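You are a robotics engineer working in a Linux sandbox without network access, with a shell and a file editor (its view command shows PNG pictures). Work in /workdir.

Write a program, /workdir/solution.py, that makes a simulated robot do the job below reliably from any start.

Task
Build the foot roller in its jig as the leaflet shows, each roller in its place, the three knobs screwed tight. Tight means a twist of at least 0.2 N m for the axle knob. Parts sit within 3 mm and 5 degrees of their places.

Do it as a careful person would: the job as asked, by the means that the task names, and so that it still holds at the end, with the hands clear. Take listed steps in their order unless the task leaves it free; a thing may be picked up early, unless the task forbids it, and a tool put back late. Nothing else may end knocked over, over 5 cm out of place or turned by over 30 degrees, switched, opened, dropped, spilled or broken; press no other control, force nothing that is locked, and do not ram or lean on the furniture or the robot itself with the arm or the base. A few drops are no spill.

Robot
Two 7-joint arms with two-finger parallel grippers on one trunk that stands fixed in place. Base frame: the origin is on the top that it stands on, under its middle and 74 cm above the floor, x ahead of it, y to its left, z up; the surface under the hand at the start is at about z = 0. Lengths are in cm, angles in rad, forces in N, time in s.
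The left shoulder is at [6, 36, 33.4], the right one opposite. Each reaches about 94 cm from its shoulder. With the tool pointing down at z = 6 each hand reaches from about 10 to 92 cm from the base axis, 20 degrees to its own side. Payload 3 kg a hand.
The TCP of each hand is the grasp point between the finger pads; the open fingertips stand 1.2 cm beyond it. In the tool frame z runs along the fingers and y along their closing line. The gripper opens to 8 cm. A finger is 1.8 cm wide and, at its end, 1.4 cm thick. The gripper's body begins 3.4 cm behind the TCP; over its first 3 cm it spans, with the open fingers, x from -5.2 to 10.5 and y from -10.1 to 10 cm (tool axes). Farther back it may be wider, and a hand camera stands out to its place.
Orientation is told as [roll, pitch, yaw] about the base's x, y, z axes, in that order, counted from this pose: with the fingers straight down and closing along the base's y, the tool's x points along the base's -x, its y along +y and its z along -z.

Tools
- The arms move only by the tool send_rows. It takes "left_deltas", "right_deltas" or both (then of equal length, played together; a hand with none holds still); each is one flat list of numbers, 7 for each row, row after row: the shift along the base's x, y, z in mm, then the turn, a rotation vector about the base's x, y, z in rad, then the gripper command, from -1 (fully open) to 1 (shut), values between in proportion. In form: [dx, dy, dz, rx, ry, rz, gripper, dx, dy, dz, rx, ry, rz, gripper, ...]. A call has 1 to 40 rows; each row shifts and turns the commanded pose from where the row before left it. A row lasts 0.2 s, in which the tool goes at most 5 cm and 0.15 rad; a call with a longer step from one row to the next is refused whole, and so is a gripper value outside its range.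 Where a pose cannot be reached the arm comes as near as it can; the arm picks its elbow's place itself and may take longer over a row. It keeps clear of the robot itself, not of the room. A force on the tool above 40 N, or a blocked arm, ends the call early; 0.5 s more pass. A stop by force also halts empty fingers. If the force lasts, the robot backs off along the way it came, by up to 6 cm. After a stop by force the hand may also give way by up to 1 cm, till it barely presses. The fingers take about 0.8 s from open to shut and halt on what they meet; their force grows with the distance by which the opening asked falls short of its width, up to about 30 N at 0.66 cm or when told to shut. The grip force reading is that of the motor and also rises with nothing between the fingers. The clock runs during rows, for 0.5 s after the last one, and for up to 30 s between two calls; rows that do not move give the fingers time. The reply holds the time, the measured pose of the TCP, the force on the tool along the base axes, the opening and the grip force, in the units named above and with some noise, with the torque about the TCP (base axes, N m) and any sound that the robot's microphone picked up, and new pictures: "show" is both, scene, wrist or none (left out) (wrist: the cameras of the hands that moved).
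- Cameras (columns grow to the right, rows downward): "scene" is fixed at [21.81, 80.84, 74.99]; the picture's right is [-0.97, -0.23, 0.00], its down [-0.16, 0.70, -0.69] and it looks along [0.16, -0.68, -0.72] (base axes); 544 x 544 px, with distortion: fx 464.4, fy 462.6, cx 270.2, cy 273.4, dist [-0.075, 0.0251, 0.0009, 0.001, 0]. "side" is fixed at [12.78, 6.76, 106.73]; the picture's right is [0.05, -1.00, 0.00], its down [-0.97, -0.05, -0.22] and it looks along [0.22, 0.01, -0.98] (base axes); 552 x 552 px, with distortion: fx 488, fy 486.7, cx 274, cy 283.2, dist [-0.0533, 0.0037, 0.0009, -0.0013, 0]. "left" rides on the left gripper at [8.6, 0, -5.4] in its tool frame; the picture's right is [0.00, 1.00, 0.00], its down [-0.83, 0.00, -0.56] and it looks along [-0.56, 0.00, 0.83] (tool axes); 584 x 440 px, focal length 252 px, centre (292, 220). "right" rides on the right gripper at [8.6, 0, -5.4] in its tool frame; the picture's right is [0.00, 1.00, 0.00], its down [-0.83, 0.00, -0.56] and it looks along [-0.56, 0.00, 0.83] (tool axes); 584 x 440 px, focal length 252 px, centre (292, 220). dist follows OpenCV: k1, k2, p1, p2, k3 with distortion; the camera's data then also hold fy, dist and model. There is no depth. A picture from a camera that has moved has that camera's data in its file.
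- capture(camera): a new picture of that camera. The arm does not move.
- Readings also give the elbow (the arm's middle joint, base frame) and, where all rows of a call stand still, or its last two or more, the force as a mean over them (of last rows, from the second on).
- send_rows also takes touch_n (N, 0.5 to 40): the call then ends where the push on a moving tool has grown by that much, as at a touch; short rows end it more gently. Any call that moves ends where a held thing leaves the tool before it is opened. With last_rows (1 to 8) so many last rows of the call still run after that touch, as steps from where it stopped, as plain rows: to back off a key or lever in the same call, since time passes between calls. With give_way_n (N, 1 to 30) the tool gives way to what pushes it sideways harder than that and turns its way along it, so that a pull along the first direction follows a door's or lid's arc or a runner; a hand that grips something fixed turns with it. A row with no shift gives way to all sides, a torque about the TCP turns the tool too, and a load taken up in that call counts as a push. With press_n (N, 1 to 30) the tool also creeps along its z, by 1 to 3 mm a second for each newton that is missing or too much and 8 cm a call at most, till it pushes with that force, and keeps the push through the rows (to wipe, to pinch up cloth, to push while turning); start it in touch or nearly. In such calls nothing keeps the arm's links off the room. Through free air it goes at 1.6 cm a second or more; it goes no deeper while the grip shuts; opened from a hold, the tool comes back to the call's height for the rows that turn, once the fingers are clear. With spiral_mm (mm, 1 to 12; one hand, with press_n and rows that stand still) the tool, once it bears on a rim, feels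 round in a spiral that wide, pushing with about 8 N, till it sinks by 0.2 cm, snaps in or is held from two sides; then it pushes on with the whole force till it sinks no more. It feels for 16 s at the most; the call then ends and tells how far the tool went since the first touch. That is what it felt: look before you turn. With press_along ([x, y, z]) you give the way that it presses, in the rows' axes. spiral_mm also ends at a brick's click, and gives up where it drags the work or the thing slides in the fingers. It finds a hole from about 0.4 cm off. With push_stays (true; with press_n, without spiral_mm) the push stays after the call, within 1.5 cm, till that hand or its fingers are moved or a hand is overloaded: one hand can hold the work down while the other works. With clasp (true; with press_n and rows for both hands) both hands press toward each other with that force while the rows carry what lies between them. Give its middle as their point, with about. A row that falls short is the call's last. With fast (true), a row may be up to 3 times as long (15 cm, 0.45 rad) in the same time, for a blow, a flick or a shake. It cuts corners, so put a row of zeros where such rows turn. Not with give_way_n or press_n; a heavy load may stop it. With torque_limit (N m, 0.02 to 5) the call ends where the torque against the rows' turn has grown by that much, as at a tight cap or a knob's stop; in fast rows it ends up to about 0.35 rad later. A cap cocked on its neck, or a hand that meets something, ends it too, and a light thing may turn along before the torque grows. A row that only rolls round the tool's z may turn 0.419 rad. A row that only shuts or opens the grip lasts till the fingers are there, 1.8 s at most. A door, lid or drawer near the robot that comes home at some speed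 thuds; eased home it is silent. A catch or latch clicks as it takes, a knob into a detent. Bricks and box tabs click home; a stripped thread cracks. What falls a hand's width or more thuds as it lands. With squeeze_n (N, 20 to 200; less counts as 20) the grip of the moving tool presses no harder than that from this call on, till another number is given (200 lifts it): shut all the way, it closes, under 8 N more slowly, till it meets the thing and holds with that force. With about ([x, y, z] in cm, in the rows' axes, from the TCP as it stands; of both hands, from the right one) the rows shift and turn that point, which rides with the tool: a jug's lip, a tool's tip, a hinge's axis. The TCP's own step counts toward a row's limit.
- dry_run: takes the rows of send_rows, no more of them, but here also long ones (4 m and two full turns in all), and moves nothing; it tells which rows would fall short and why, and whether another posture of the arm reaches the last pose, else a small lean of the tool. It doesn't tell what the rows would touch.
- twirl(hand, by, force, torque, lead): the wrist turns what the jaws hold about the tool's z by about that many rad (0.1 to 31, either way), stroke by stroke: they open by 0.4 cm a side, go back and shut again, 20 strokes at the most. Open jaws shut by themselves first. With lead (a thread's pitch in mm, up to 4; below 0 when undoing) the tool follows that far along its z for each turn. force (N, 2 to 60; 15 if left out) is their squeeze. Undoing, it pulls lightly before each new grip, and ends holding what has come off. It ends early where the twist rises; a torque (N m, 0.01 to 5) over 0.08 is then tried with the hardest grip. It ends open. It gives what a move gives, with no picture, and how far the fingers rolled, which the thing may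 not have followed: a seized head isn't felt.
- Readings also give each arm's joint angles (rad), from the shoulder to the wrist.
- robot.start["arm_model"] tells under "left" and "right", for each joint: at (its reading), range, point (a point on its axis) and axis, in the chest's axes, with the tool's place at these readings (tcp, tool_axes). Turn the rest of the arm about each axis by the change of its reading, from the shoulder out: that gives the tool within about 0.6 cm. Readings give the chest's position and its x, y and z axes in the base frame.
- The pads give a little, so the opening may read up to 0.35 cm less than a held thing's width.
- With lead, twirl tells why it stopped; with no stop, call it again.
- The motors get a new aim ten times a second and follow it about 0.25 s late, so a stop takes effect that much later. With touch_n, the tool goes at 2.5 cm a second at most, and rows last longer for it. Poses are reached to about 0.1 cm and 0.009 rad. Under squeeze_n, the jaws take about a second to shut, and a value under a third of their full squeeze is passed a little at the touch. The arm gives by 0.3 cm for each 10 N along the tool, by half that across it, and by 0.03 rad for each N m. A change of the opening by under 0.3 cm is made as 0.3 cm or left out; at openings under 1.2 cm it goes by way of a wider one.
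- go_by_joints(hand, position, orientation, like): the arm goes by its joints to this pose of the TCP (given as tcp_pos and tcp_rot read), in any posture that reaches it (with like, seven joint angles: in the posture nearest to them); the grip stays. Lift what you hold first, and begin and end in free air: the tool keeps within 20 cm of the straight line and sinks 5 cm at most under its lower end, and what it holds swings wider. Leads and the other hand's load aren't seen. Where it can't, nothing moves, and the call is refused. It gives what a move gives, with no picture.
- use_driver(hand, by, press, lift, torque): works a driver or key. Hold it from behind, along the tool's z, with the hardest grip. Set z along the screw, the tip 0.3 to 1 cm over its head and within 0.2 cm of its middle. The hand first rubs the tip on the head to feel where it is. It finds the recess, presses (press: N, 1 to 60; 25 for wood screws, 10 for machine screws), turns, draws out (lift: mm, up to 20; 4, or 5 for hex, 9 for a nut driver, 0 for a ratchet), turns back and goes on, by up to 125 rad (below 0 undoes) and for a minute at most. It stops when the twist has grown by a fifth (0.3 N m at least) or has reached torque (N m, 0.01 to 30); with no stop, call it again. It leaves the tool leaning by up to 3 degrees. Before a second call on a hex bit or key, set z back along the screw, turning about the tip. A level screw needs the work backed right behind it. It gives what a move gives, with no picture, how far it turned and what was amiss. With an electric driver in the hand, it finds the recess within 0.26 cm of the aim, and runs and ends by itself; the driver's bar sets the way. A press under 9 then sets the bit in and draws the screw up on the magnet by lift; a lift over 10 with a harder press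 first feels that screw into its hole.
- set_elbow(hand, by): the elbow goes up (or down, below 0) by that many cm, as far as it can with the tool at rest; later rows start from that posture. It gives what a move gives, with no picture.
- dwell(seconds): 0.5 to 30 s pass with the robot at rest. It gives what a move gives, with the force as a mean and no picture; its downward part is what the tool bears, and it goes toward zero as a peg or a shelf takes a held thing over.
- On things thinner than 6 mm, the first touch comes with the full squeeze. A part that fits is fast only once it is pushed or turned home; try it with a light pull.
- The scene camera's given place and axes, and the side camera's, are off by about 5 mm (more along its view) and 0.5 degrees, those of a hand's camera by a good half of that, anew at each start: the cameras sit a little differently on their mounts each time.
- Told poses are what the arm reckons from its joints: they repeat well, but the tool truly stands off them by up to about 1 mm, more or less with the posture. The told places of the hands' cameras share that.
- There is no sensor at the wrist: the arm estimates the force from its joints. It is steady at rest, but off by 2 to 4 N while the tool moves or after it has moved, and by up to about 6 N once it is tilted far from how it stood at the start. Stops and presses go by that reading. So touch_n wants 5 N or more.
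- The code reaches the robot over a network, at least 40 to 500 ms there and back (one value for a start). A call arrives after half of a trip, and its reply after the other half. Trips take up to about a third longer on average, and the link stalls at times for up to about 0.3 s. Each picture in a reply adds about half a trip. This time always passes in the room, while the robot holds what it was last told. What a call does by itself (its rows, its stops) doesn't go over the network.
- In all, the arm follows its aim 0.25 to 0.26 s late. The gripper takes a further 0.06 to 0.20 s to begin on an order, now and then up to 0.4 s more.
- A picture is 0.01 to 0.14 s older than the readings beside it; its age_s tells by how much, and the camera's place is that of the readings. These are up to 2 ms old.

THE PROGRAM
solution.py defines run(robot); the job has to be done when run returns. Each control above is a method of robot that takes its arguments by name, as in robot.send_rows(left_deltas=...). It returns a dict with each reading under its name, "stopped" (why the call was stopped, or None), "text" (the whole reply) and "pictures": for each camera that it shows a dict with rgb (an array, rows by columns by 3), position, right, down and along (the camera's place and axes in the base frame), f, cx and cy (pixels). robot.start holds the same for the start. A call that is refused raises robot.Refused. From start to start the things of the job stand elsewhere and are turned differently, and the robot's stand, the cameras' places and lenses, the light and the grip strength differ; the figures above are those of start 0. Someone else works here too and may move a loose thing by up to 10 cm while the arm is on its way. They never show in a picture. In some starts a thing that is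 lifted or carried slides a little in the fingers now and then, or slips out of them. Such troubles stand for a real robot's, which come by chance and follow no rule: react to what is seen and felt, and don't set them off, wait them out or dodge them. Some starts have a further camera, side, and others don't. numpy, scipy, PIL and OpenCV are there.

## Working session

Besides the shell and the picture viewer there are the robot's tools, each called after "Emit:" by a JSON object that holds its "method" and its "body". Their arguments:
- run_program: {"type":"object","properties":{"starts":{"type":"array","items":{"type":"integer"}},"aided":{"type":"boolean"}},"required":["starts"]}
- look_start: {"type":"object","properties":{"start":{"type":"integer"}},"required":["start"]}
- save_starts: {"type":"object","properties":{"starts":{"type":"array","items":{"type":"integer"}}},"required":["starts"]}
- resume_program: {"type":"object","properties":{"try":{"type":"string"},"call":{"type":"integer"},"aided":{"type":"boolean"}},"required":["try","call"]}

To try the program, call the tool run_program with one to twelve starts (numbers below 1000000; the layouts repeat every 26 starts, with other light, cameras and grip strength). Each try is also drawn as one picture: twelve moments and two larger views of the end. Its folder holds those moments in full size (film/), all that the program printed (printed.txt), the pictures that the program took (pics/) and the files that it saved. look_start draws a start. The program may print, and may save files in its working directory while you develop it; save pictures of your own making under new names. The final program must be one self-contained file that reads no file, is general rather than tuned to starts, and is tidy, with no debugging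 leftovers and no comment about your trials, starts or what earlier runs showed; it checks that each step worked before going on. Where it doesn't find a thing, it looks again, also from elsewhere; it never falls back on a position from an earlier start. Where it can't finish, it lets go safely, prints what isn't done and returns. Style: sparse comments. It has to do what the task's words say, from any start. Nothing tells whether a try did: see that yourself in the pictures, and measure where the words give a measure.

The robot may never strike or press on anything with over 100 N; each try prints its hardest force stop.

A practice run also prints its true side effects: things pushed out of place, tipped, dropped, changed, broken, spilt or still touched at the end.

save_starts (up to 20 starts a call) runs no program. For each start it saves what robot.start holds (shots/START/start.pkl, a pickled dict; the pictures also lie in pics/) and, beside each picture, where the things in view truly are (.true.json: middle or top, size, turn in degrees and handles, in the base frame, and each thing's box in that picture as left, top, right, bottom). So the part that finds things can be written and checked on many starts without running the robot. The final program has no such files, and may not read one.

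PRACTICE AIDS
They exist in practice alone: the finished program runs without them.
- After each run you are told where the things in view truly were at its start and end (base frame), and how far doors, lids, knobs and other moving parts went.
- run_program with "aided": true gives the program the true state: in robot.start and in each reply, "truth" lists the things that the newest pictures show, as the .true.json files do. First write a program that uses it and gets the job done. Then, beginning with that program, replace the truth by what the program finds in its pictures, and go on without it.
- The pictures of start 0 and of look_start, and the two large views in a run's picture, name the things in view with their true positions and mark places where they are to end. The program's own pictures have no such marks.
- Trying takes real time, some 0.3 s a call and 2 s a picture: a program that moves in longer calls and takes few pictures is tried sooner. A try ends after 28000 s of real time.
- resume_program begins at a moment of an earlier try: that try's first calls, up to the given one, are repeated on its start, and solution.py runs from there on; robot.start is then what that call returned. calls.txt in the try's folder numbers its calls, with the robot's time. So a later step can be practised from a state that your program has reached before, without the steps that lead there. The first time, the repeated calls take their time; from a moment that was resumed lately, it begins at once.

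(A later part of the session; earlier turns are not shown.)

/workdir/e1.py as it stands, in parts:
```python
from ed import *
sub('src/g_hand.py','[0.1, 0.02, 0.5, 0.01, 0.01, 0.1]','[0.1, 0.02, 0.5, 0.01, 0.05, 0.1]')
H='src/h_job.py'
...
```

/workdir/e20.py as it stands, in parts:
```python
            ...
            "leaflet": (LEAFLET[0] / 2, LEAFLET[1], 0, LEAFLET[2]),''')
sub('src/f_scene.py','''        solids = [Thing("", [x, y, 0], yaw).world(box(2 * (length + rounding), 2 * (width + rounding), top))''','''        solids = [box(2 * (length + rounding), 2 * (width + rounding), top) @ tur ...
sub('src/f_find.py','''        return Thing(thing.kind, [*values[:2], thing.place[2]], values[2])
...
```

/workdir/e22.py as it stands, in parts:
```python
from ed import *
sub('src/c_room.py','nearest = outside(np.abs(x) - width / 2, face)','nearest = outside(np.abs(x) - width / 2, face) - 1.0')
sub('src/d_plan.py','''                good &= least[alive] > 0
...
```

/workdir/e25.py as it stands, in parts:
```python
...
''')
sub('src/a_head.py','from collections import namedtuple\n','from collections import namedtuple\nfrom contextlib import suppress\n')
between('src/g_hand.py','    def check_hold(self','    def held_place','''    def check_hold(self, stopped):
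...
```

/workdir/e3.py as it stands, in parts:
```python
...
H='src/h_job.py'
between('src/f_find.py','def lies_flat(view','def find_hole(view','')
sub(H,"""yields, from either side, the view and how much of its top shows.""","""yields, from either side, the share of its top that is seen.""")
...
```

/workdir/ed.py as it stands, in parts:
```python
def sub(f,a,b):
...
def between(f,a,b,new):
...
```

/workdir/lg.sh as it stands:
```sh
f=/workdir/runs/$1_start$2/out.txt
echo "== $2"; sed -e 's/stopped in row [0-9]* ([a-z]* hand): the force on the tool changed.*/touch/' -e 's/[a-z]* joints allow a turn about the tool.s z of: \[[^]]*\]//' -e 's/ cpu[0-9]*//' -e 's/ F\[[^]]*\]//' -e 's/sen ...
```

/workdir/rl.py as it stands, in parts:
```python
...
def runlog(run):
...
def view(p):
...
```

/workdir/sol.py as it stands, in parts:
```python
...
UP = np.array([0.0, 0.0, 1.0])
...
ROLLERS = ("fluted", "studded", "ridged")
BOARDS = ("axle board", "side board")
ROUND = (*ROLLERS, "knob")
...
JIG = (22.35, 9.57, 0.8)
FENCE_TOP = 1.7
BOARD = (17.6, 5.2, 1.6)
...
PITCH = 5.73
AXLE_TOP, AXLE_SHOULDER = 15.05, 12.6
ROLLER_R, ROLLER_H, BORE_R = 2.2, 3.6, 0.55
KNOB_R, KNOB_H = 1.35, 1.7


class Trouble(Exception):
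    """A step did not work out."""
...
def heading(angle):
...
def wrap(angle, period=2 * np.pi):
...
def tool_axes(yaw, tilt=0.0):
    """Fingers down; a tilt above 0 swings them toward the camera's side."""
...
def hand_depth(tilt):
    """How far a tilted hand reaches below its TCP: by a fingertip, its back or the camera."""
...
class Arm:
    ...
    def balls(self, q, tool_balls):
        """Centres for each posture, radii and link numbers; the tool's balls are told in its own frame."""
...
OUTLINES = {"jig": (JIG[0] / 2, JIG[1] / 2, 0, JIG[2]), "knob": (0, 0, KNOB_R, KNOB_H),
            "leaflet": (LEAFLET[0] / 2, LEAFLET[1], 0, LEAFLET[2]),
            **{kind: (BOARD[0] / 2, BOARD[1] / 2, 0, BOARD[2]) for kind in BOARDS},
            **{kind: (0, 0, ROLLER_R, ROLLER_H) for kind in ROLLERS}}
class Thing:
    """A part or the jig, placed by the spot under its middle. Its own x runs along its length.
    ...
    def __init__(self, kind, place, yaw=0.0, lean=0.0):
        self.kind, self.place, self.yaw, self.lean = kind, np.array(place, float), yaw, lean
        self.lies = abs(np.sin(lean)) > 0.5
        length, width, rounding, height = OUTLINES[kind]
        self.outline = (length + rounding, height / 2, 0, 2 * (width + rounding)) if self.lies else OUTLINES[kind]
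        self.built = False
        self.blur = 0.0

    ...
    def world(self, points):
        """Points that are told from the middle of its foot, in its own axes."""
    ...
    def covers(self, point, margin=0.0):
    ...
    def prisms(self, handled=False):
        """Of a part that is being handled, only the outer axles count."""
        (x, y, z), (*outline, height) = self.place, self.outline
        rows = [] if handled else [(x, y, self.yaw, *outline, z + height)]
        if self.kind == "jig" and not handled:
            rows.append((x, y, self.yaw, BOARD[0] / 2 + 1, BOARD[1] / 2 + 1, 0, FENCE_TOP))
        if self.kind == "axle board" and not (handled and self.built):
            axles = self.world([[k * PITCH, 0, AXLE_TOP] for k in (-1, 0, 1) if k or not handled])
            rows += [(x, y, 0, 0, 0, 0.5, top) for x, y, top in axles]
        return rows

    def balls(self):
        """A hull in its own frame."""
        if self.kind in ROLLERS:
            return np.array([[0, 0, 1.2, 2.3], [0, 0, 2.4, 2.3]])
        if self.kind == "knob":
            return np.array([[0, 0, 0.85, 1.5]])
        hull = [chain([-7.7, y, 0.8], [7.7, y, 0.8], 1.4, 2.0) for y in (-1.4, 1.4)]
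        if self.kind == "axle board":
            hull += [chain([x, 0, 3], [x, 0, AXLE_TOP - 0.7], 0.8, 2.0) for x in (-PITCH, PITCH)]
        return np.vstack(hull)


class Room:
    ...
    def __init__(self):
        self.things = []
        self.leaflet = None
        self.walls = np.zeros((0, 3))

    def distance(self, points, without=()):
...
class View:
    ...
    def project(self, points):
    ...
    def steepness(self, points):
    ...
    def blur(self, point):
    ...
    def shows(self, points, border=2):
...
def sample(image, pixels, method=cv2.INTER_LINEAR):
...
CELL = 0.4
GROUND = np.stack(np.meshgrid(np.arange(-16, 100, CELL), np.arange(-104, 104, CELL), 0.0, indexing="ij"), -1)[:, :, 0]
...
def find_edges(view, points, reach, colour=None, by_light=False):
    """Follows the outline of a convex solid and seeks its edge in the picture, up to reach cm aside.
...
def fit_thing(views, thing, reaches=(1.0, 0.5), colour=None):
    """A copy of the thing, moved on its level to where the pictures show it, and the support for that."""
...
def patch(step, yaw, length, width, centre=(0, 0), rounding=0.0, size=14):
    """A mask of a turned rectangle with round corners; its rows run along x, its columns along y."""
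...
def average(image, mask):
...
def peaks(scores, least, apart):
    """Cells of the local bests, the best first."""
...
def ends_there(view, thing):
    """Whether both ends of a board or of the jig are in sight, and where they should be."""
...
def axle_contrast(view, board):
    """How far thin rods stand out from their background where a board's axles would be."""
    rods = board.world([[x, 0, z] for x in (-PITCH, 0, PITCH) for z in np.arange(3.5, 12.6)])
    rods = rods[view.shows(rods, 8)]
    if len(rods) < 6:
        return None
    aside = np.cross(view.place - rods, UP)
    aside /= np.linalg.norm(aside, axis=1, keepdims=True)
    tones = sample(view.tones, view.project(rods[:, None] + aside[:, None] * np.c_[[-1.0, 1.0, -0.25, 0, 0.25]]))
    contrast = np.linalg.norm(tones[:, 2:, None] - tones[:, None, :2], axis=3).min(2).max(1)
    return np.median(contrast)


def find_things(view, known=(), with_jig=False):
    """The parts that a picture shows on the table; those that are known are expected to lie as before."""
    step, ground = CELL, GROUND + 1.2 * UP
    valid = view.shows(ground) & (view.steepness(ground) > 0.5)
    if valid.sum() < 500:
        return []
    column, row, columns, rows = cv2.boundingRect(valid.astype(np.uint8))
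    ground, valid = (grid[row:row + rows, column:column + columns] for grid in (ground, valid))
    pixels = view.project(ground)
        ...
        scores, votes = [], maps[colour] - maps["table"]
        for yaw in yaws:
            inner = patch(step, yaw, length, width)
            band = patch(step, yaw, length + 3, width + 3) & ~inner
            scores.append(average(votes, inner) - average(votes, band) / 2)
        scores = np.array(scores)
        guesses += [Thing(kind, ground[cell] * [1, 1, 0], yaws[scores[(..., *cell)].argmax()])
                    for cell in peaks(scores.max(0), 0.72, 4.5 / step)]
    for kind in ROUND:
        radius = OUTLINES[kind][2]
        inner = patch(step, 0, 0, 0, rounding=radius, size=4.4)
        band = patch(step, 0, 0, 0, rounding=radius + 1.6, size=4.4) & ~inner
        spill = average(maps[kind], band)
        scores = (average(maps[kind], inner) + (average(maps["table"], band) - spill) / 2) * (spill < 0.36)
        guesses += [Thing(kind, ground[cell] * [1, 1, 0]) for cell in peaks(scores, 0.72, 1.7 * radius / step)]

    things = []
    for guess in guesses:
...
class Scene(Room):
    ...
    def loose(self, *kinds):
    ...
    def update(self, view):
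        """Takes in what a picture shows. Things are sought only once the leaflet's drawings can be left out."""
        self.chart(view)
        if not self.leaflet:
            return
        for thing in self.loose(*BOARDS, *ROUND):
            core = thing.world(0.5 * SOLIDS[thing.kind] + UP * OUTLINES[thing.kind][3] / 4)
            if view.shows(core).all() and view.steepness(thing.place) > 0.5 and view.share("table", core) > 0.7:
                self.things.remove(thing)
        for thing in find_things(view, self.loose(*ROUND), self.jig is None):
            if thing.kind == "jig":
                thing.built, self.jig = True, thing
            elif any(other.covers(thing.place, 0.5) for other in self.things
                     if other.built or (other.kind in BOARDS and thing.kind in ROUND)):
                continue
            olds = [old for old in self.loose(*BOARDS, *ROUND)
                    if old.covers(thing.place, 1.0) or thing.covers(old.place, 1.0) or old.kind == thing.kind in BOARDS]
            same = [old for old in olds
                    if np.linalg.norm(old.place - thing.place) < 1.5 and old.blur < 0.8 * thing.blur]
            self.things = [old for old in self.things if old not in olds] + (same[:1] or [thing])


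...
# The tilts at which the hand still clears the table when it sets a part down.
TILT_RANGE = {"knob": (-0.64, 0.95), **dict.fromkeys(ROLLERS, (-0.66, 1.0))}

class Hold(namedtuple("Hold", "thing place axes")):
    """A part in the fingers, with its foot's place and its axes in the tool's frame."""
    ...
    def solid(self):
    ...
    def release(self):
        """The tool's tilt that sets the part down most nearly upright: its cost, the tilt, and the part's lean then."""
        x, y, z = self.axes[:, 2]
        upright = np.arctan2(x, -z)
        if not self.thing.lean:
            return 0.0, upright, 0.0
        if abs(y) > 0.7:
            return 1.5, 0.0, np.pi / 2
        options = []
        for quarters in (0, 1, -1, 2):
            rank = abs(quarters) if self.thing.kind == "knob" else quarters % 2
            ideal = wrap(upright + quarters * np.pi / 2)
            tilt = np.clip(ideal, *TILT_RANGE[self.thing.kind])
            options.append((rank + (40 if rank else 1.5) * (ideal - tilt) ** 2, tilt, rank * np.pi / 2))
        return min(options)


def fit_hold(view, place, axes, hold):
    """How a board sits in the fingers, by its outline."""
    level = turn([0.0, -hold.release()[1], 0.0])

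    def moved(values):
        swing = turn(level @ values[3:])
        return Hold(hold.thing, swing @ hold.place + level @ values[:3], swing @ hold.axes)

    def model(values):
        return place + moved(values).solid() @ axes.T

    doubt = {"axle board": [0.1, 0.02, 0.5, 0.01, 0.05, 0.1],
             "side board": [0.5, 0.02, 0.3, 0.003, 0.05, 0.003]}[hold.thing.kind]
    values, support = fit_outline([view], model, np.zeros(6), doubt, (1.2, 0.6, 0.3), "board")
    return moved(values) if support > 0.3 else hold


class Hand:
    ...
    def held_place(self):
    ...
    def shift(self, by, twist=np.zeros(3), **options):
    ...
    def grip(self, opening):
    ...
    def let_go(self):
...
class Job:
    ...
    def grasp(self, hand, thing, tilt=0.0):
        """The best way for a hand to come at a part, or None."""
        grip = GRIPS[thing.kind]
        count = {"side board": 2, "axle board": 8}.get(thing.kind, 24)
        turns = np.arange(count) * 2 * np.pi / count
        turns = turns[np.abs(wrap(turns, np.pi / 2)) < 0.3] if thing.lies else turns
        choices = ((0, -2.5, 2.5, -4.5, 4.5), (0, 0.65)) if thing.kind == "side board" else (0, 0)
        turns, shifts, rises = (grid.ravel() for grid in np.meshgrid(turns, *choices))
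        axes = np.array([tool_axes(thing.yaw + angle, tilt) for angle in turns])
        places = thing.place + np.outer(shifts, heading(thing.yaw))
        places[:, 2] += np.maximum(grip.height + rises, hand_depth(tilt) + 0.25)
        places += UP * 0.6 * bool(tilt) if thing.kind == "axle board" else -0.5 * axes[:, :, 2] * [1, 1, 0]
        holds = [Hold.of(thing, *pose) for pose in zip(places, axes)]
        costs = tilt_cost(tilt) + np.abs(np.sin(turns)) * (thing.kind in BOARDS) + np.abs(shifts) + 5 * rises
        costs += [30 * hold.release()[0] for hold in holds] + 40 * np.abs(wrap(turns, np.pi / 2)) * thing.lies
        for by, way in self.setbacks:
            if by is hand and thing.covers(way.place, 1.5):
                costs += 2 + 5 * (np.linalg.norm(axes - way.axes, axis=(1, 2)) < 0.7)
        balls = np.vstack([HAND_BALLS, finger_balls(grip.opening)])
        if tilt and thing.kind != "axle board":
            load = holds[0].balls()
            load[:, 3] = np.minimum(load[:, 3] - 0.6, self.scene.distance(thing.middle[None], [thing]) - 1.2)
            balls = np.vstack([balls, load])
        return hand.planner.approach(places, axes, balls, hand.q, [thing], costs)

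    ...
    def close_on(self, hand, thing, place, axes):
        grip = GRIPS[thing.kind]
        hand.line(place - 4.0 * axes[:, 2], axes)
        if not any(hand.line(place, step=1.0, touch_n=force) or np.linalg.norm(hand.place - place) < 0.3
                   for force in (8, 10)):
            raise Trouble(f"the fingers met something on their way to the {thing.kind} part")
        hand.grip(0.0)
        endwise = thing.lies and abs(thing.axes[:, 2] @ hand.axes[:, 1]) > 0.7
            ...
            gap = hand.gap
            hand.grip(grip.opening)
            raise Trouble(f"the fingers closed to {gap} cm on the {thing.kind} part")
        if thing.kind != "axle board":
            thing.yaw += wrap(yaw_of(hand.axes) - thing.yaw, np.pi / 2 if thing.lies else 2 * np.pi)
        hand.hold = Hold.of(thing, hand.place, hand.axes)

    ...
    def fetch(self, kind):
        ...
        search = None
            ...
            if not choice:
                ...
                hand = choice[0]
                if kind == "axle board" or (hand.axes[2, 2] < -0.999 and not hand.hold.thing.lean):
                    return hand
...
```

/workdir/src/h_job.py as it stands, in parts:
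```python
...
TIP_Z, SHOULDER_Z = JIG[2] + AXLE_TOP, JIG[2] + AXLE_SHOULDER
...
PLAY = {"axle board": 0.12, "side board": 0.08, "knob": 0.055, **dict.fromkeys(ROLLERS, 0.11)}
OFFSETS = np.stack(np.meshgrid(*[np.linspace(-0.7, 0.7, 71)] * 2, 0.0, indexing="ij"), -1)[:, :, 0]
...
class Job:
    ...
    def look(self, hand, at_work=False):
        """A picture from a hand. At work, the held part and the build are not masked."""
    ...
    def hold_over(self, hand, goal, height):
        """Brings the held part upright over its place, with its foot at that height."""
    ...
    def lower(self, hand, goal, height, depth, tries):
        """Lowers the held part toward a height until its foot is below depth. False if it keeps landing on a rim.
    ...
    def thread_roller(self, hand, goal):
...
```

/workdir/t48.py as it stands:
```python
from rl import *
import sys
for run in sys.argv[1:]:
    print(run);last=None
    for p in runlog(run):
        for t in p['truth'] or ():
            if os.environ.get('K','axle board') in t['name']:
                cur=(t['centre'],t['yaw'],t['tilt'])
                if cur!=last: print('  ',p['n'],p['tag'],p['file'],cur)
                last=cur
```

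```bash
cd /workdir && for s in 69 53 42; do sh lg.sh 029 $s | tail -n +8; done; python3 t48.py 029_start69 029_start53 029_start42
```

```text
#42 t86 pic16 fit axle board,0,0.8
#42 t86 pic16 take left axle board@[26.63 50.95] cost6.8 tilt0.30 yaw-2.2
  #59 pic19 inhand axle board err(tool) [-0.2   0.03  0.01] tilt 2 yaw -90.0 vs 89.7
  #61 {'touch_n': 6} [37.46 16.24  1.42] gap 0.95 touch
  #62 {'touch_n': 9} [37.56 16.24  1.12] gap 0.95 touch
INJECT 0.25 1.115072316432121
  #71 {'touch_n': 6} [37.56 15.94 17.49] gap 0.0 touch
  #72 {'touch_n': 9} [37.56 15.95 17.49] gap 0.0 touch
Trying again: the axle board lies askew in the jig.
#77 t149 pic20 recover the axle board lies askew in the jig
#78 t151 pic20 set_aside left
  #84 {'touch_n': 6} [46.   63.97 -0.39] gap 0.97 touch
#87 t167 pic20 fit axle board,0,0.8
#87 t167 pic20 take left axle board@[46. 64.] cost3.1 tilt0.00 yaw0.5
  #102 pic23 inhand axle board err(tool) [ 0.01 -0.01  0.04] tilt 0 yaw -90.0 vs 90.2
  #104 {'touch_n': 6} [37.49 15.95  1.3 ] gap 0.97 touch
  #105 {'touch_n': 9} [37.49 15.97  1.33] gap 0.97 touch
  #108 {'touch_n': 6} [37.52 15.88  1.4 ] gap 0.97 touch
  #109 {'touch_n': 9} [37.46 15.8   1.12] gap 0.97 touch
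  #113 pic24 inhand axle board err(tool) [-0.31 -0.01 -0.01] tilt 3 yaw -90.0 vs 90.0
  #115 {'touch_n': 6} [37.45 15.95  1.23] gap 0.97 touch
  #116 {'touch_n': 9} [37.47 15.97  1.21] gap 0.97 touch
  #119 {'touch_n': 6} [37.55 15.75  1.09] gap 0.97 touch
  #120 {'touch_n': 9} [37.57 15.77  1.07] gap 0.97 touch
  #124 pic25 inhand axle board err(tool) [-0.28 -0.   -0.19] tilt 3 yaw -90.0 vs 89.8
  #126 {'touch_n': 6} [37.43 15.98  0.75] gap 0.97 touch
  #127 {'touch_n': 9} [37.44 15.99  0.75] gap 0.97 touch
  #136 {'touch_n': 6} [37.58 15.94 17.12] gap 0.0 touch
  #137 {'touch_n': 9} [37.61 15.94 17.08] gap 0.0 touch
The foot roller is built and its three knobs are tight.
END 141 244.1 17.32355912 low shares []
#34 t58 pic13 fit axle board,0,0.8
#34 t58 pic13 take right axle board@[17.55 14.77] cost3.3 tilt0.00 yaw2.1
  #51 pic16 inhand axle board err(tool) [-0.33 -0.05 -0.01] tilt 0 yaw -90.0 vs 90.0
  #53 {'touch_n': 6} [37.49 -4.12  1.17] gap 0.97 touch
  #54 {'touch_n': 9} [37.5  -4.11  1.14] gap 0.97 touch
INJECT -0.3 1.1407843168375535
  #63 {'touch_n': 6} [37.51 -4.03 17.12] gap 0.0 touch
  #64 {'touch_n': 9} [37.51 -4.03 17.12] gap 0.0 touch
The foot roller is built and its three knobs are tight.
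END 68 106.8 11.725869895 low shares []
#33 t53 pic13 fit axle board,0,0.8
#33 t53 pic13 take right axle board@[26.73 41.45] cost9.0 tilt0.30 yaw2.1
  #50 pic16 inhand axle board err(tool) [-0.04  0.05 -0.07] tilt 0 yaw -90.0 vs 89.8
  #52 {'touch_n': 6} [37.5   5.78  2.04] gap 0.91 touch
  #53 {'touch_n': 9} [37.51  5.78  1.88] gap 0.91 touch
INJECT -0.3 1.8834873589139427
  #62 {'touch_n': 6} [37.45  6.03 17.43] gap 0.0 touch
  #63 {'touch_n': 9} [37.47  6.04 17.43] gap 0.0 touch
Trying again: the axle board lies askew in the jig.
#68 t109 pic17 recover the axle board lies askew in the jig
#69 t110 pic17 set_aside right
#77 t122 pic17 fit axle board,0,0.8
#77 t122 pic17 take right axle board@[ 56. -40.] cost3.1 tilt0.00 yaw1.1
  #93 pic20 inhand axle board err(tool) [-0.05  0.   -0.04] tilt 0 yaw -90.0 vs 90.3
  #95 {'touch_n': 6} [37.45  6.09  0.74] gap 0.97 touch
  #96 {'touch_n': 9} [37.44  6.07  0.73] gap 0.97 touch
  #105 {'touch_n': 6} [37.47  6.03 17.03] gap 0.0 touch
  #106 {'touch_n': 9} [37.5   6.05 17.03] gap 0.0 touch
The foot roller is built and its three knobs are tight.
END 110 162.7 17.401885131 low shares []
029_start69
   6 survey 7 ([27.1, 51.2, 7.5], -126.0, 0)
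   59 fit 76 ([37.5, 17.7, 14.6], -90.0, 2)
   66 view_from 84 ([37.5, 16.4, 8.7], -90.0, 3)
   91 take 114 ([45.8, 63.9, 7.5], 31.0, 0)
   102 seat_board 127 ([37.5, 15.9, 14.8], -90.0, 0)
   113 seat_board 139 ([37.5, 15.8, 14.8], -90.0, 3)
   124 seat_board 151 ([37.6, 15.7, 14.9], -90.0, 3)
   131 view_from 159 ([37.4, 15.9, 8.3], -90.0, 0)
029_start53
   4 survey 5 ([17.9, 15.1, 7.5], -59.0, 0)
   51 fit 64 ([37.5, -3.6, 14.8], -90.0, 0)
   58 view_from 73 ([37.5, -3.9, 8.3], -90.0, 0)
029_start42
   4 survey 5 ([26.8, 41.8, 7.5], -107.0, 0)
   50 fit 62 ([38.8, 4.6, 14.6], -90.0, 0)
   57 view_from 71 ([37.5, 5.6, 8.7], -90.0, 3)
   81 take 99 ([55.9, -40.3, 7.5], -119.0, 0)
   93 seat_board 113 ([37.4, 6.1, 14.8], -90.0, 0)
   100 view_from 121 ([37.4, 6.0, 8.3], -90.0, 0)
```

```bash
cd /workdir && cat t50.py; cat > t54.py <<'E'
from rl import *
ims=[]
for run,j in (('029_start53',0),('029_start69',1),('029_start69',2),('029_start42',0)):
    P=runlog(run)
    p=[p for p in P if p['hold'] and p['hold'][0]=='axle board' and p['tag'] in('seat_board','fit')][j];v=view(p)
    h=Hold(Thing('axle board',[0,0,0]),*p['hold'][1:]);h2=fit_hold(v,p['place'],p['axes'],h)
    print(run,p['n'],h.place,h2.place,np.degrees(h.release()[1]),np.degrees(h2.release()[1]))
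    im=v.rgb.astype(np.uint8).copy()
    pts=p['place']+h2.solid()@p['axes'].T
    w,nrm,e,f=find_edges(v,pts,0.3,'board')
    for q in v.project(w@pts): cv2.circle(im,tuple(int(round(a)) for a in q),0,(255,0,0),-1)
    for q in e[f]: cv2.circle(im,tuple(int(round(a)) for a in q),1,(0,255,0),-1)
    ims.append(im[:,150:434])
cv2.imwrite('o.png',cv2.resize(np.hstack(ims)[...,::-1],None,fx=1.4,fy=1.4,interpolation=cv2.INTER_CUBIC))
E
python3 t54.py
```

```text
from rl import *
import sys
def fit2(view,place,axes,hold,doubt,reaches=(1.2,0.6,0.3)):
    level=turn([0.0,-hold.release()[1],0.0])
    def moved(v):
        s=turn(level@v[3:]);return Hold(hold.thing,s@hold.place+level@v[:3],s@hold.axes)
    v,sup=fit_outline([view],lambda v:place+moved(v).solid()@axes.T,np.zeros(6),doubt,reaches,'board')
    return moved(v),v,sup
for run in sorted(os.path.basename(d) for d in glob.glob('runs/02[2367]_start*')+glob.glob('runs/01[36]_start*')):
    try: P=runlog(run)
    except Exception as e: continue
    for p in P:
        if p['hold'] and p['hold'][0]=='axle board' and p['tag']=='seat_board':
            v=view(p);hold=Hold(Thing('axle board',[0,0,0]),p['hold'][1],p['hold'][2]);t=[t for t in p['truth'] if 'axle board' in t['name']][0];s=''
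            for d in ([0.1,0.02,0.5,0.01,0.01,0.1],[0.1,0.02,0.5,0.01,0.05,0.1]):
                h,val,sup=fit2(v,p['place'],p['axes'],hold,d)
                up=p['axes']@h.axes[:,2];c=p['place']+p['axes']@h.place+7.53*up
                s+=f" | {np.degrees(np.arccos(up[2])):.1f} {val[[0,2]]} e{(np.array(t['centre'])-c)@p['axes']} {sup:.2f}"
            print(run[:3],run[9:],'htilt %.2f'%hold.release()[1],'ang %3.0f'%np.degrees(np.arccos(abs(hold.axes[1,0]))),'true',t['tilt'],s)
029_start53 51 [-0.1   0.   12.43] [-0.49  0.03 12.48] 0.2291835764144401 1.6525450205821217
029_start69 102 [ 0.    0.   12.37] [-0.03  0.01 12.44] 0.0 0.40184372444614525
029_start69 113 [-0.03  0.01 12.44] [-0.7   0.03 12.43] 0.40184372444614525 3.588837402020549
029_start42 50 [ 3.86 -0.   12.39] [ 3.7   0.06 12.42] -17.188766205603624 -16.490061084176766
```

View /workdir/o.png

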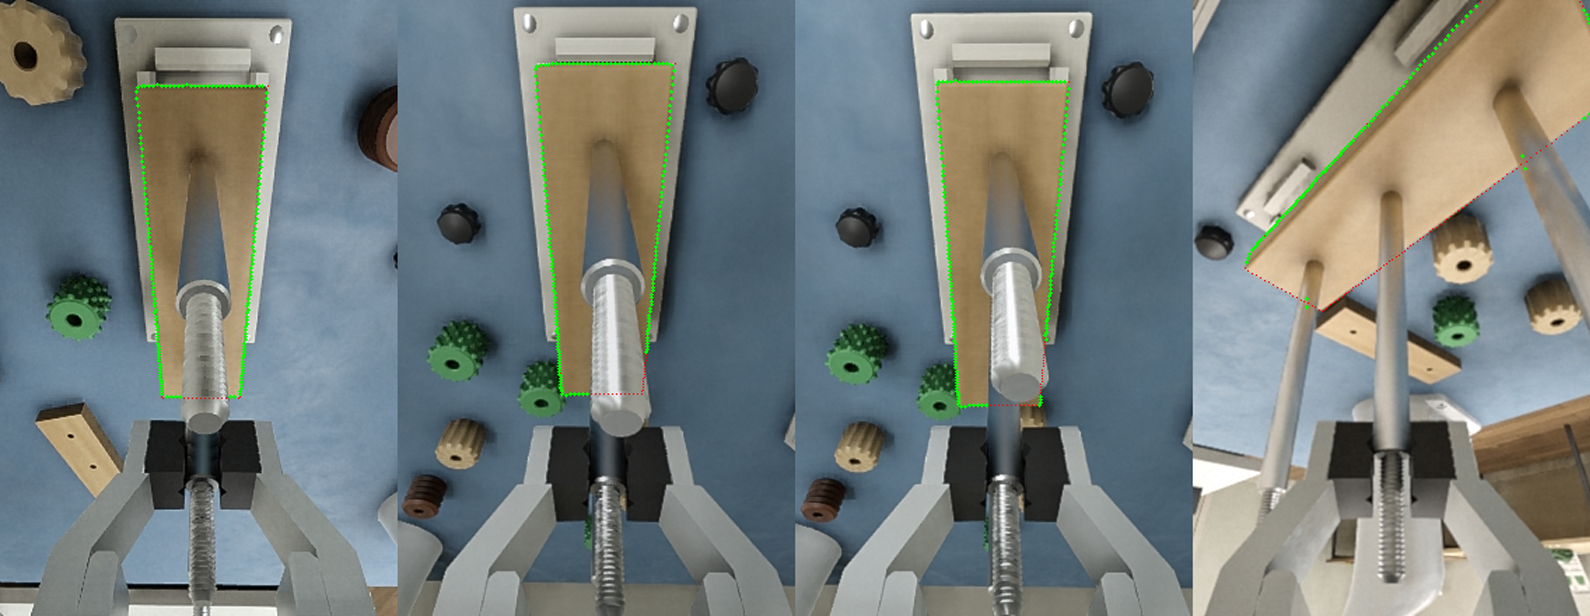

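```bash
cd /workdir && cat > e4.py <<'E'
from ed import *
H='src/h_job.py'
between(H,'''            lags.append(hand.held_place()''','''    def thread_roller(''','''            lags.append(hand.held_place() - hand.aim[0] - hand.aim[1] @ hand.hold.place)
            offsets = OFFSETS - (hand.held_place() - goal.place) * [1, 1, 0]
            away, play = np.linalg.norm(offsets, axis=2), PLAY[goal.kind]
            if goal.kind in ROLLERS and level > (TIP_Z + SHOULDER_Z) / 2:
                play = 0.26
            elif goal.kind in ROLLERS:
                belief[away > 0.36] *= 0.05
            belief[away < play] *= 0.1
            hand.shift(UP * 0.35)
            if goal.kind == "axle board":
                # It swings in the fingers toward the end that has landed on the fence.
                belief /= 1 + np.exp(60 * offsets @ self.look_at_board(hand))
            best = OFFSETS.reshape(-1, 3)[cv2.GaussianBlur(belief, (0, 0), 30 * play).argmax()]
            spot = Thing(goal.kind, goal.place + best - np.mean(lags, axis=0), goal.yaw)
            self.hold_over(hand, spot, max(level + 0.35, FENCE_TOP + 0.7))
        return False

    def look_at_board(self, hand):
        """Sees, from above the build, how the board sits in the fingers; gives how far its foot has moved in them."""
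        if hand.place[2] < hand.way.hover[2] - 1:
            hand.shift(UP * (hand.way.hover[2] - hand.place[2]))
        before = hand.held_place()
        hand.hold = fit_hold(self.look(hand, at_work=True), hand.place, hand.axes, hand.hold)
        return hand.held_place() - before

    def seat_board(self, hand, goal):
        rim, leeway = (FENCE_TOP, 0.17) if goal.kind == "axle board" else (TIP_Z, 0.4)
        for _ in range(2):
            self.look_at_board(hand)
            self.hold_over(hand, goal, rim + 0.7)
            if self.lower(hand, goal, goal.place[2] - 0.5, goal.place[2] + leeway, 6):
                return hand.let_go()
        raise Trouble(f"the {goal.kind} does not go into its place")

''')
E
python3 e4.py; cp dev_plain.py dev.py; sh mk.sh; cat > t55.py <<'E'
from rl import *
P=runlog('028_start30');ims=[]
for p in P[19:60]:
    v=view(p);c=np.array([17.8,55.4,1.6])
    if v.shows(c[None],30)[0] and v.steepness(c)>0.5:
        q=v.project(c[None])[0].astype(int);im=np.pad(v.rgb.astype(np.uint8),((100,100),(100,100),(0,0)))[q[1]:q[1]+200,q[0]:q[0]+200]
        print(p['n'],v.place,round(v.steepness(c),2));ims.append(im)
ims=ims[:6]
cv2.imwrite('o.png',cv2.resize(np.hstack(ims)[...,::-1],None,fx=1.3,fy=1.3,interpolation=cv2.INTER_CUBIC))
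E
python3 t55.py
```

```text
63 [24.95 70.52 42.1 ] 0.92
65 [47.68 34.71 42.01] 0.74
68 [42.13  1.02 53.05] 0.65
73 [67.82 42.58 53.09] 0.71
78 [42.13  1.07 53.04] 0.65
80 [67.04 23.94 53.05] 0.66
89 [51.68 56.96 53.09] 0.84
93 [ 2.1  75.15 42.  ] 0.85
112 [26.36 64.12 42.07] 0.96
117 [28.77  9.72 42.05] 0.65
125 [34.41 63.35 42.03] 0.91
130 [ 2.24 75.18 42.06] 0.85
145 [26.31 64.13 42.08] 0.96
147 [38.69 47.68 42.05] 0.88
149 [60.37 -6.81 53.4 ] 0.57
153 [38.71 47.7  42.05] 0.88
164 [41.12 53.75 42.03] 0.87
```

View /workdir/o.png

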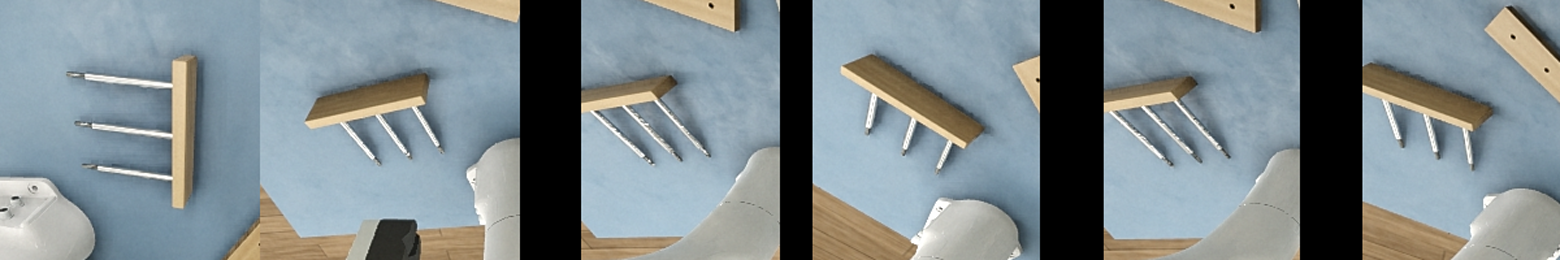

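```bash
cd /workdir && cat > e5.py <<'E'
from ed import *
H='src/h_job.py';C='src/c_room.py';F='src/f_find.py';G='src/g_hand.py';S='src/f_scene.py'
sub('src/a_head.py','''KNOB_R, KNOB_H = 1.35, 1.7
''','''KNOB_R, KNOB_H = 1.35, 1.7
# The lean of an axle board that has toppled onto a long edge and the tips of its axles.
TOPPLED = 1.74
''')
sub(C,'''        self.outline = (length + rounding, height / 2, 0, 2 * (width + rounding)) if self.lies else OUTLINES[kind]
''','''        self.outline = OUTLINES[kind]
        if self.lies:
            self.outline = length + rounding, height / 2, 0, 2 * (width + rounding) + height * abs(np.cos(lean))
''')
between(C,'''        """Of a part that is being handled''','''    def balls(self)''','''        """Of a part that is being handled, only what is away from the fingers counts."""
        (x, y, z), (*outline, height) = self.place, self.outline
        rows = [] if handled and self.lean != TOPPLED else [(x, y, self.yaw, *outline, z + height)]
        if self.kind == "jig" and not handled:
            rows.append((x, y, self.yaw, BOARD[0] / 2 + 1, BOARD[1] / 2 + 1, 0, FENCE_TOP))
        if self.kind == "axle board" and not (handled and self.built):
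            heights = np.linspace(AXLE_TOP, 3, 8 if self.lies else 1)
            axles = self.world([[k * PITCH, 0, z] for k in (-1, 0, 1) if k or not handled for z in heights])
            rows += [(x, y, 0, 0, 0, 0.5, top + 0.4 * self.lies) for x, y, top in axles]
        return rows

''')
sub(F,'''    aside = np.cross(view.place - rods, UP)
''','''    aside = np.cross(view.place - rods, board.axes[:, 2])
''')
between(F,'''def find_things(view''','''    for kind in ROUND:
        radius''','''def find_toppled(view, ground, votes):
    """An axle board on its edge, or None: a strip of wood as long as a board, with three rods at one side."""
    yaws = np.arange(30) * np.pi / 30
    scores = np.array([average(votes, patch(CELL, yaw, 16.5, 1.2)) + average(votes, patch(CELL, yaw, 16.5, 7)) / 4
                       - average(votes, patch(CELL, yaw, 26, 3) & ~patch(CELL, yaw, 23, 4)) / 2 for yaw in yaws])
    options = []
    for cell in peaks(scores.max(0), 0.9, 4.5 / CELL):
        ray = view.place - ground[cell]
        place = (ground[cell] + ray * (BOARD[1] / 2 - ground[cell][2]) / ray[2]) * [1, 1, 0]
        for yaw in yaws[scores[(..., *cell)].argmax()] + np.array([0, np.pi]):
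            thing, support = fit_thing([view], Thing("axle board", place, yaw, TOPPLED), (2.0, 1.0, 0.5))
            contrast = axle_contrast(view, thing) or 0.0
            if support > 0.5 and contrast > 0.155 and ends_there(view, thing):
                thing.blur = view.blur(thing.place)
                options.append((support * contrast, thing))
    return max(options, key=lambda option: option[0])[1] if options else None


def find_things(view, known, sought):
    """The parts that a picture shows on the table; those that are known are expected to lie as before.

    The jig and a toppled axle board are looked for only if their kind is among those sought.
    """
    step, ground = CELL, GROUND + 1.2 * UP
    valid = view.shows(ground) & (view.steepness(ground) > 0.5)
    if valid.sum() < 500:
        return []
    column, row, columns, rows = cv2.boundingRect(valid.astype(np.uint8))
    ground, valid = (grid[row:row + rows, column:column + columns] for grid in (ground, valid))
    pixels = view.project(ground)
    maps = {name: sample(mask, pixels) * valid for name, mask in view.colours.items()}

    guesses, yaws = [], np.arange(30) * np.pi / 30
    for kind, colour, (length, width, _) in [("side board", "wood", BOARD)] + [("jig", "jig", JIG)] * ("jig" in sought):
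        scores, votes = [], maps[colour] - maps["table"]
        for yaw in yaws:
            inner = patch(step, yaw, length, width)
            band = patch(step, yaw, length + 3, width + 3) & ~inner
            scores.append(average(votes, inner) - average(votes, band) / 2)
        scores = np.array(scores)
        guesses += [Thing(kind, ground[cell] * [1, 1, 0], yaws[scores[(..., *cell)].argmax()])
                    for cell in peaks(scores.max(0), 0.72, 4.5 / step)]
''')
sub(F,'''    things = []
    for guess in guesses:
        if any(thing.covers(guess.place, 1.0) for thing in things):
''','''    toppled = "axle board" in sought and find_toppled(view, ground, maps["wood"] - maps["table"])
    things = [toppled] if toppled else []
    for guess in guesses:
        if any(thing.covers(guess.place, 3.0 if thing is toppled and guess.kind in BOARDS else 1.0) for thing in things):
''')
sub(S,'''        for thing in find_things(view, self.loose(*ROUND), self.jig is None):
''','''        sought = {"jig", "axle board"} - {thing.kind for thing in self.things if not thing.lean}
        for thing in find_things(view, self.loose(*ROUND), sought):
''')
sub(G,'''TILT_RANGE = {"knob": (-0.64, 0.95), **dict.fromkeys(ROLLERS, (-0.66, 1.0))}''','''TILT_RANGE = {"axle board": (-1.2, 1.35), "knob": (-0.64, 0.95), **dict.fromkeys(ROLLERS, (-0.66, 1.0))}''')
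between(G,'''        options = []
        for quarters''','''def fit_hold''','''        quarter = np.pi / 2
        leans = {"axle board": (0.0, TOPPLED, -TOPPLED)}.get(self.thing.kind, (0.0, quarter, -quarter, np.pi))
        options = []
        for lean in leans:
            ideal = wrap(upright + lean)
            tilt = np.clip(ideal, *TILT_RANGE[self.thing.kind])
            lean = abs(lean) % np.pi if self.thing.kind in ROLLERS else abs(lean)
            strict = lean or self.thing.kind == "axle board"
            options.append((lean / quarter + (40 if strict else 1.5) * (ideal - tilt) ** 2, tilt, lean))
        return min(options)


''')
between(H,'''        turns = turns[np.abs(wrap(turns, np.pi / 2)) < 0.3]''','''        holds = [Hold.of''','''        turns = turns[np.abs(wrap(turns, np.pi / 2)) < 0.3] if thing.lies else turns
        turns = np.array([-0.5, 0.5]) * np.pi if thing.lean == TOPPLED else turns
        choices = ((0, -2.5, 2.5, -4.5, 4.5), (0, 0.65)) if thing.kind == "side board" else (0, 0)
        turns, shifts, rises = (grid.ravel() for grid in np.meshgrid(turns, *choices))
        axes = np.array([tool_axes(thing.yaw + angle, tilt) for angle in turns])
        places = thing.place + np.outer(shifts, heading(thing.yaw))
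        places[:, 2] += np.maximum(grip.height + rises, hand_depth(tilt) + 0.25)
        if thing.lean == TOPPLED:
            places[:] = *thing.world([0, 0, 8.0])[:2], hand_depth(tilt) + 0.25
        elif thing.kind == "axle board":
            places += UP * 0.6 * bool(tilt)
        else:
            places -= 0.5 * axes[:, :, 2] * [1, 1, 0]
''')
sub(H,'''        if thing.kind != "axle board":
            thing.yaw +=''','''        if thing.kind != "axle board" or thing.lies:
            thing.yaw +=''')
sub(H,'''if kind == "axle board" or (hand.axes[2, 2] < -0.999 and not hand.hold.thing.lean):''','''if not hand.hold.thing.lean and (kind == "axle board" or hand.axes[2, 2] < -0.999):''')
E
python3 e5.py; sh mk.sh; awk 'length>120' sol.py; cat t46.py; cat > t56.py <<'E'
from rl import *
import sys,time
for run in sys.argv[1:]:
  P=runlog(run);ok=bad=miss=0;t0=time.time()
  for p in P:
    if p['tag'] in('view_from','seat_board','fit','calibrate') or p['hold']: continue
    v=view(p);T=[t for t in p['truth'] if 'axle board' in t['name']]
    th=[t for t in find_things(v,(),{'axle board'}) if t.kind in BOARDS]
    top=[t for t in th if t.lean]
    if T and T[0]['tilt']>80:
        c=np.array(T[0]['centre'])
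        if v.shows(c[None],30)[0] and v.steepness(c)>0.5 or top:
            print(p['n'],round(v.steepness(c),2),[(t.kind[:4],t.world([0,0,7.5])-c,round(np.degrees(t.yaw))) for t in th if np.linalg.norm(t.place-c)<14],T[0]['yaw'])
    elif top: print('FALSE',run,p['n'],top[0].place)
  print(run,time.time()-t0)
E
python3 t56.py 028_start30
```

```text
        if any(thing.covers(guess.place, 3.0 if thing is toppled and guess.kind in BOARDS else 1.0) for thing in things):
from rl import *
import sys
class R:
    class Refused(Exception): pass
def replay(run,upto):
    """scene from the pictures up to call number upto; arms as at that call"""
    P=runlog(run);r=R();r.start=dict(P[0]['st']);J=Job(r);S=J.scene
    C=pickle.load(open(f'runs/{run}/calls.pkl','rb'))
    for cam in ('scene','side','left','right'):
        try: v=View(pic(run,0,cam))
        except Exception as e: continue
        v.cover(J.robot_balls());S.chart(v)
    V=[view(p) for p in P if p['tag']=='survey']
    for v in V: S.chart(v)
    S.leaflet=find_leaflet(V,S.table)
    for p in P:
        if p['n']<=upto and not p['hold']:
            v=view(p);v.cover(solids=S.screens(False));S.update(v)
    for n,name,tag,k,r,aims in C:
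        if n<=upto and 'left_tcp_pos' in r:
            for h in J.hands: h.read(r);h.aim=h.place,h.axes;h.opening=h.gap
    for h in J.hands: h.jig=S.jig
    return J
if __name__=='__main__':
    J=replay('026_start60',74);S=J.scene
    print([(t.kind,t.place[:2]) for t in S.things],S.leaflet.place,S.leaflet.yaw)
    for h in J.hands: print(h.q,h.place)
    im=np.dstack([S.table*120]*3).astype(np.uint8);im[S.wall_distance(GROUND)<0]=(0,0,120)
    im[(S.distance((GROUND+UP).reshape(-1,3))<0).reshape(im.shape[:2])]=(0,255,255)
    for h,c in zip(J.hands,((255,0,0),(0,255,0))):
        for b in h.hull(): cv2.circle(im,(int((b[1]+104)/CELL),int((b[0]+16)/CELL)),int(b[3]/CELL),c,1)
        n,s=h.planner.free_nodes(h.tool_balls(),alone=True)
        for p in h.arm.forward(n)[0]: cv2.circle(im,(int((p[1]+104)/CELL),int((p[0]+16)/CELL)),2,c,-1)
    cv2.imwrite('v/a.png',cv2.resize(im[::-1,::-1],None,fx=2.5,fy=2.5))
63 0.92 [('axle', array([-0.  ,  0.04,  0.01]), 278)] -82.0
65 0.74 [('axle', array([0.08, 0.04, 0.01]), 278)] -82.0
68 0.65 [] -82.0
73 0.71 [('axle', array([0.15, 0.15, 0.01]), 278)] -82.0
028_start30 12.220825672149658
```

```bash
cd /workdir && python3 - <<'E'
from ed import *
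sub('src/f_find.py','''        if any(thing.covers(guess.place, 3.0 if thing is toppled and guess.kind in BOARDS else 1.0) for thing in things):
''','''        if any(thing.covers(guess.place, 1.0 + 2 * (thing is toppled and guess.kind in BOARDS)) for thing in things):
''')
E
sh mk.sh; sed -i "s/('view_from','seat_board','fit','calibrate')/('view_from','seat_board')/" t56.py; python3 t56.py 028_start30 | head -30; python3 t56.py 026_start24 026_start25 026_start41 026_start50 026_start57 026_start63 027_start30 027_start72 023_start22 023_start33; cat t41.py t8.py
```

```text
63 0.92 [('axle', array([-0.  ,  0.04,  0.01]), 278)] -82.0
65 0.74 [('axle', array([0.08, 0.04, 0.01]), 278)] -82.0
68 0.65 [] -82.0
73 0.71 [('axle', array([0.15, 0.15, 0.01]), 278)] -82.0
78 0.65 [] -82.0
80 0.66 [] -82.0
89 0.84 [('axle', array([0.11, 0.1 , 0.01]), 278)] -82.0
93 0.85 [('axle', array([ 0.1 , -0.08,  0.01]), 278)] -82.0
112 0.96 [('axle', array([-0.01, -0.01,  0.01]), 278)] -82.0
117 0.65 [('axle', array([0.05, 0.22, 0.01]), 278)] -82.0
125 0.91 [('axle', array([0.06, 0.06, 0.01]), 278)] -82.0
130 0.85 [('axle', array([ 0.1 , -0.1 ,  0.01]), 278)] -82.0
145 0.96 [('axle', array([-0.  , -0.02,  0.01]), 278)] -82.0
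147 0.88 [('axle', array([ 0.04, -0.  ,  0.01]), 278)] -82.0
149 0.57 [('axle', array([ 0.14, -0.08,  0.01]), 278)] -82.0
153 0.88 [('axle', array([0.03, 0.02, 0.01]), 278)] -82.0
164 0.87 [] -82.0
174 0.78 [('axle', array([0.07, 0.18, 0.01]), 278)] -82.0
178 0.74 [('axle', array([0.03, 0.23, 0.01]), 278)] -82.0
181 0.96 [('axle', array([-0.06,  0.01,  0.01]), 278)] -82.0
183 0.57 [('axle', array([0.1 , 0.11, 0.01]), 279)] -82.0
187 0.93 [('axle', array([-0.  ,  0.01,  0.01]), 278)] -82.0
198 0.91 [('axle', array([0.03, 0.06, 0.01]), 278)] -82.0
208 0.74 [('axle', array([0.04, 0.21, 0.01]), 278)] -82.0
212 0.78 [('axle', array([0.08, 0.14, 0.01]), 278)] -82.0
218 0.65 [] -82.0
225 0.83 [('axle', array([0.08, 0.11, 0.01]), 278)] -82.0
229 0.85 [('axle', array([ 0.06, -0.06,  0.01]), 278)] -82.0
245 0.72 [('axle', array([ 0.26, -0.09,  0.01]), 278)] -82.0
254 0.65 [] -82.0
026_start24 17.313198804855347
026_start25 13.813964605331421
026_start41 18.5541729927063
026_start50 16.01680874824524
026_start57 21.149143934249878
026_start63 17.67771029472351
027_start30 126.07205986976624
027_start72 19.445225715637207
023_start22 18.742372512817383
023_start33 16.771295309066772
from t8 import *
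import sys
def one(a):
    i,seed=a;J=world(i);S=J.scene;rng=np.random.default_rng(seed);out=[]
    for k in range(25):
        kind=rng.choice(['fluted','fluted','knob']);lean=rng.choice([0,np.pi/2]) if kind!='knob' else rng.choice([0,np.pi/2,np.pi])
        n=rng.integers(1,11) if kind!='knob' else 12
        S.things=[S.jig,*(slot(S.jig,s) for s in STEPS[:n])]
        for t in S.things: t.built=True
        while True:
            p=np.array([rng.uniform(0,66),rng.uniform(-45,45),0]);t=Thing(kind,p,rng.uniform(0,6.28),lean)
            r=OUTLINES[kind][2]
            if S.distance(p[None]+UP*0.3)[0]>r-1.0 and not S.jig.covers(p,r) and min(np.linalg.norm(p[:2]-h.arm.shoulder[:2]) for h in J.hands)>11+r and (S.jig.covers(p,10) or rng.random()<0.25): break
        S.things.append(t);c=J.choose([t])
        out.append((i,kind,lean,p,S.jig.place,c and c[2].cost,c and np.arccos(np.clip(-c[2].axes[2,2],-1,1)),t.yaw,(p-S.leaflet.place)@S.leaflet.axes))
    return out
if __name__=='__main__':
    R=sum(Pool(2).map(one,[(i,i) for i in range(26)]),[]);pickle.dump(R,open('v/mc.pkl','wb'))
    im=np.full((760,1800,3),255,np.uint8)
    for i,kind,lean,p,j,c,tilt,yaw,l in R:
        col=(0,0,255) if c is None else (0,160,0) if tilt<0.05 else (255,120,0)
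        for o,q in ((0,(p-j+[37.5,0,0])),(900,p)):
            xy=(int(o+450-q[1]*9),int(700-q[0]*10))
            if lean==np.pi/2: d=heading(yaw+np.pi/2)*7;cv2.line(im,(int(xy[0]-d[1]),int(xy[1]-d[0])),(int(xy[0]+d[1]),int(xy[1]+d[0])),col,5 if kind!='knob' else 2)
            else: cv2.circle(im,xy,6 if kind!='knob' else 3,col,-1 if not lean else 1)
    cv2.rectangle(im,(450-100,700-423),(450+100,700-327),(0,0,0),1)
    cv2.imwrite('v/a.png',im);print(len(R),sum(r[5] is None for r in R))
from dat import *
import time
from multiprocessing import Pool
class R:
    class Refused(Exception): pass
def world(i):
    r=R();r.start=load(i);J=Job(r);T=things(i);S=J.scene
    S.jig=T[0];T[0].built=True
    for t in T:
        if t.kind=='leaflet': S.leaflet=t
        else: S.things.append(t)
    f=heading(S.jig.yaw-np.pi/2)
    if f[0]<0:f=-f
    rr=np.array([f[1],-f[0],0]);S.walls=np.array([[*f[:2],f@S.jig.place+41],[*rr[:2],rr@S.jig.place+69]])
    for h in J.hands: h.jig=S.jig
    return J
def one(i):
    t0=time.time();J=world(i);S=J.scene;out=[]
    ab=S.loose('axle board')[0]
    for t in [ab]+S.loose('side board',*ROUND):
        c=J.choose([t])
        if not c or c[2].cost>9: out.append(f'{t.kind}{t.place[:2].round()}:'+(f'{c[0].name[0]} {c[2].cost:.1f} t{np.arccos(np.clip(-c[2].axes[2,2],-1,1)):.2f} h{c[2].hover[2]:.0f}' if c else 'NONE'))
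        if t is ab:
            S.things.remove(ab)
            for s in STEPS: b=slot(S.jig,s);b.built=True;S.things.append(b)
    return f'{i} {time.time()-t0:.0f}s '+'; '.join(out)
if __name__=='__main__': print('\n'.join(Pool(2).map(one,range(26))))
```

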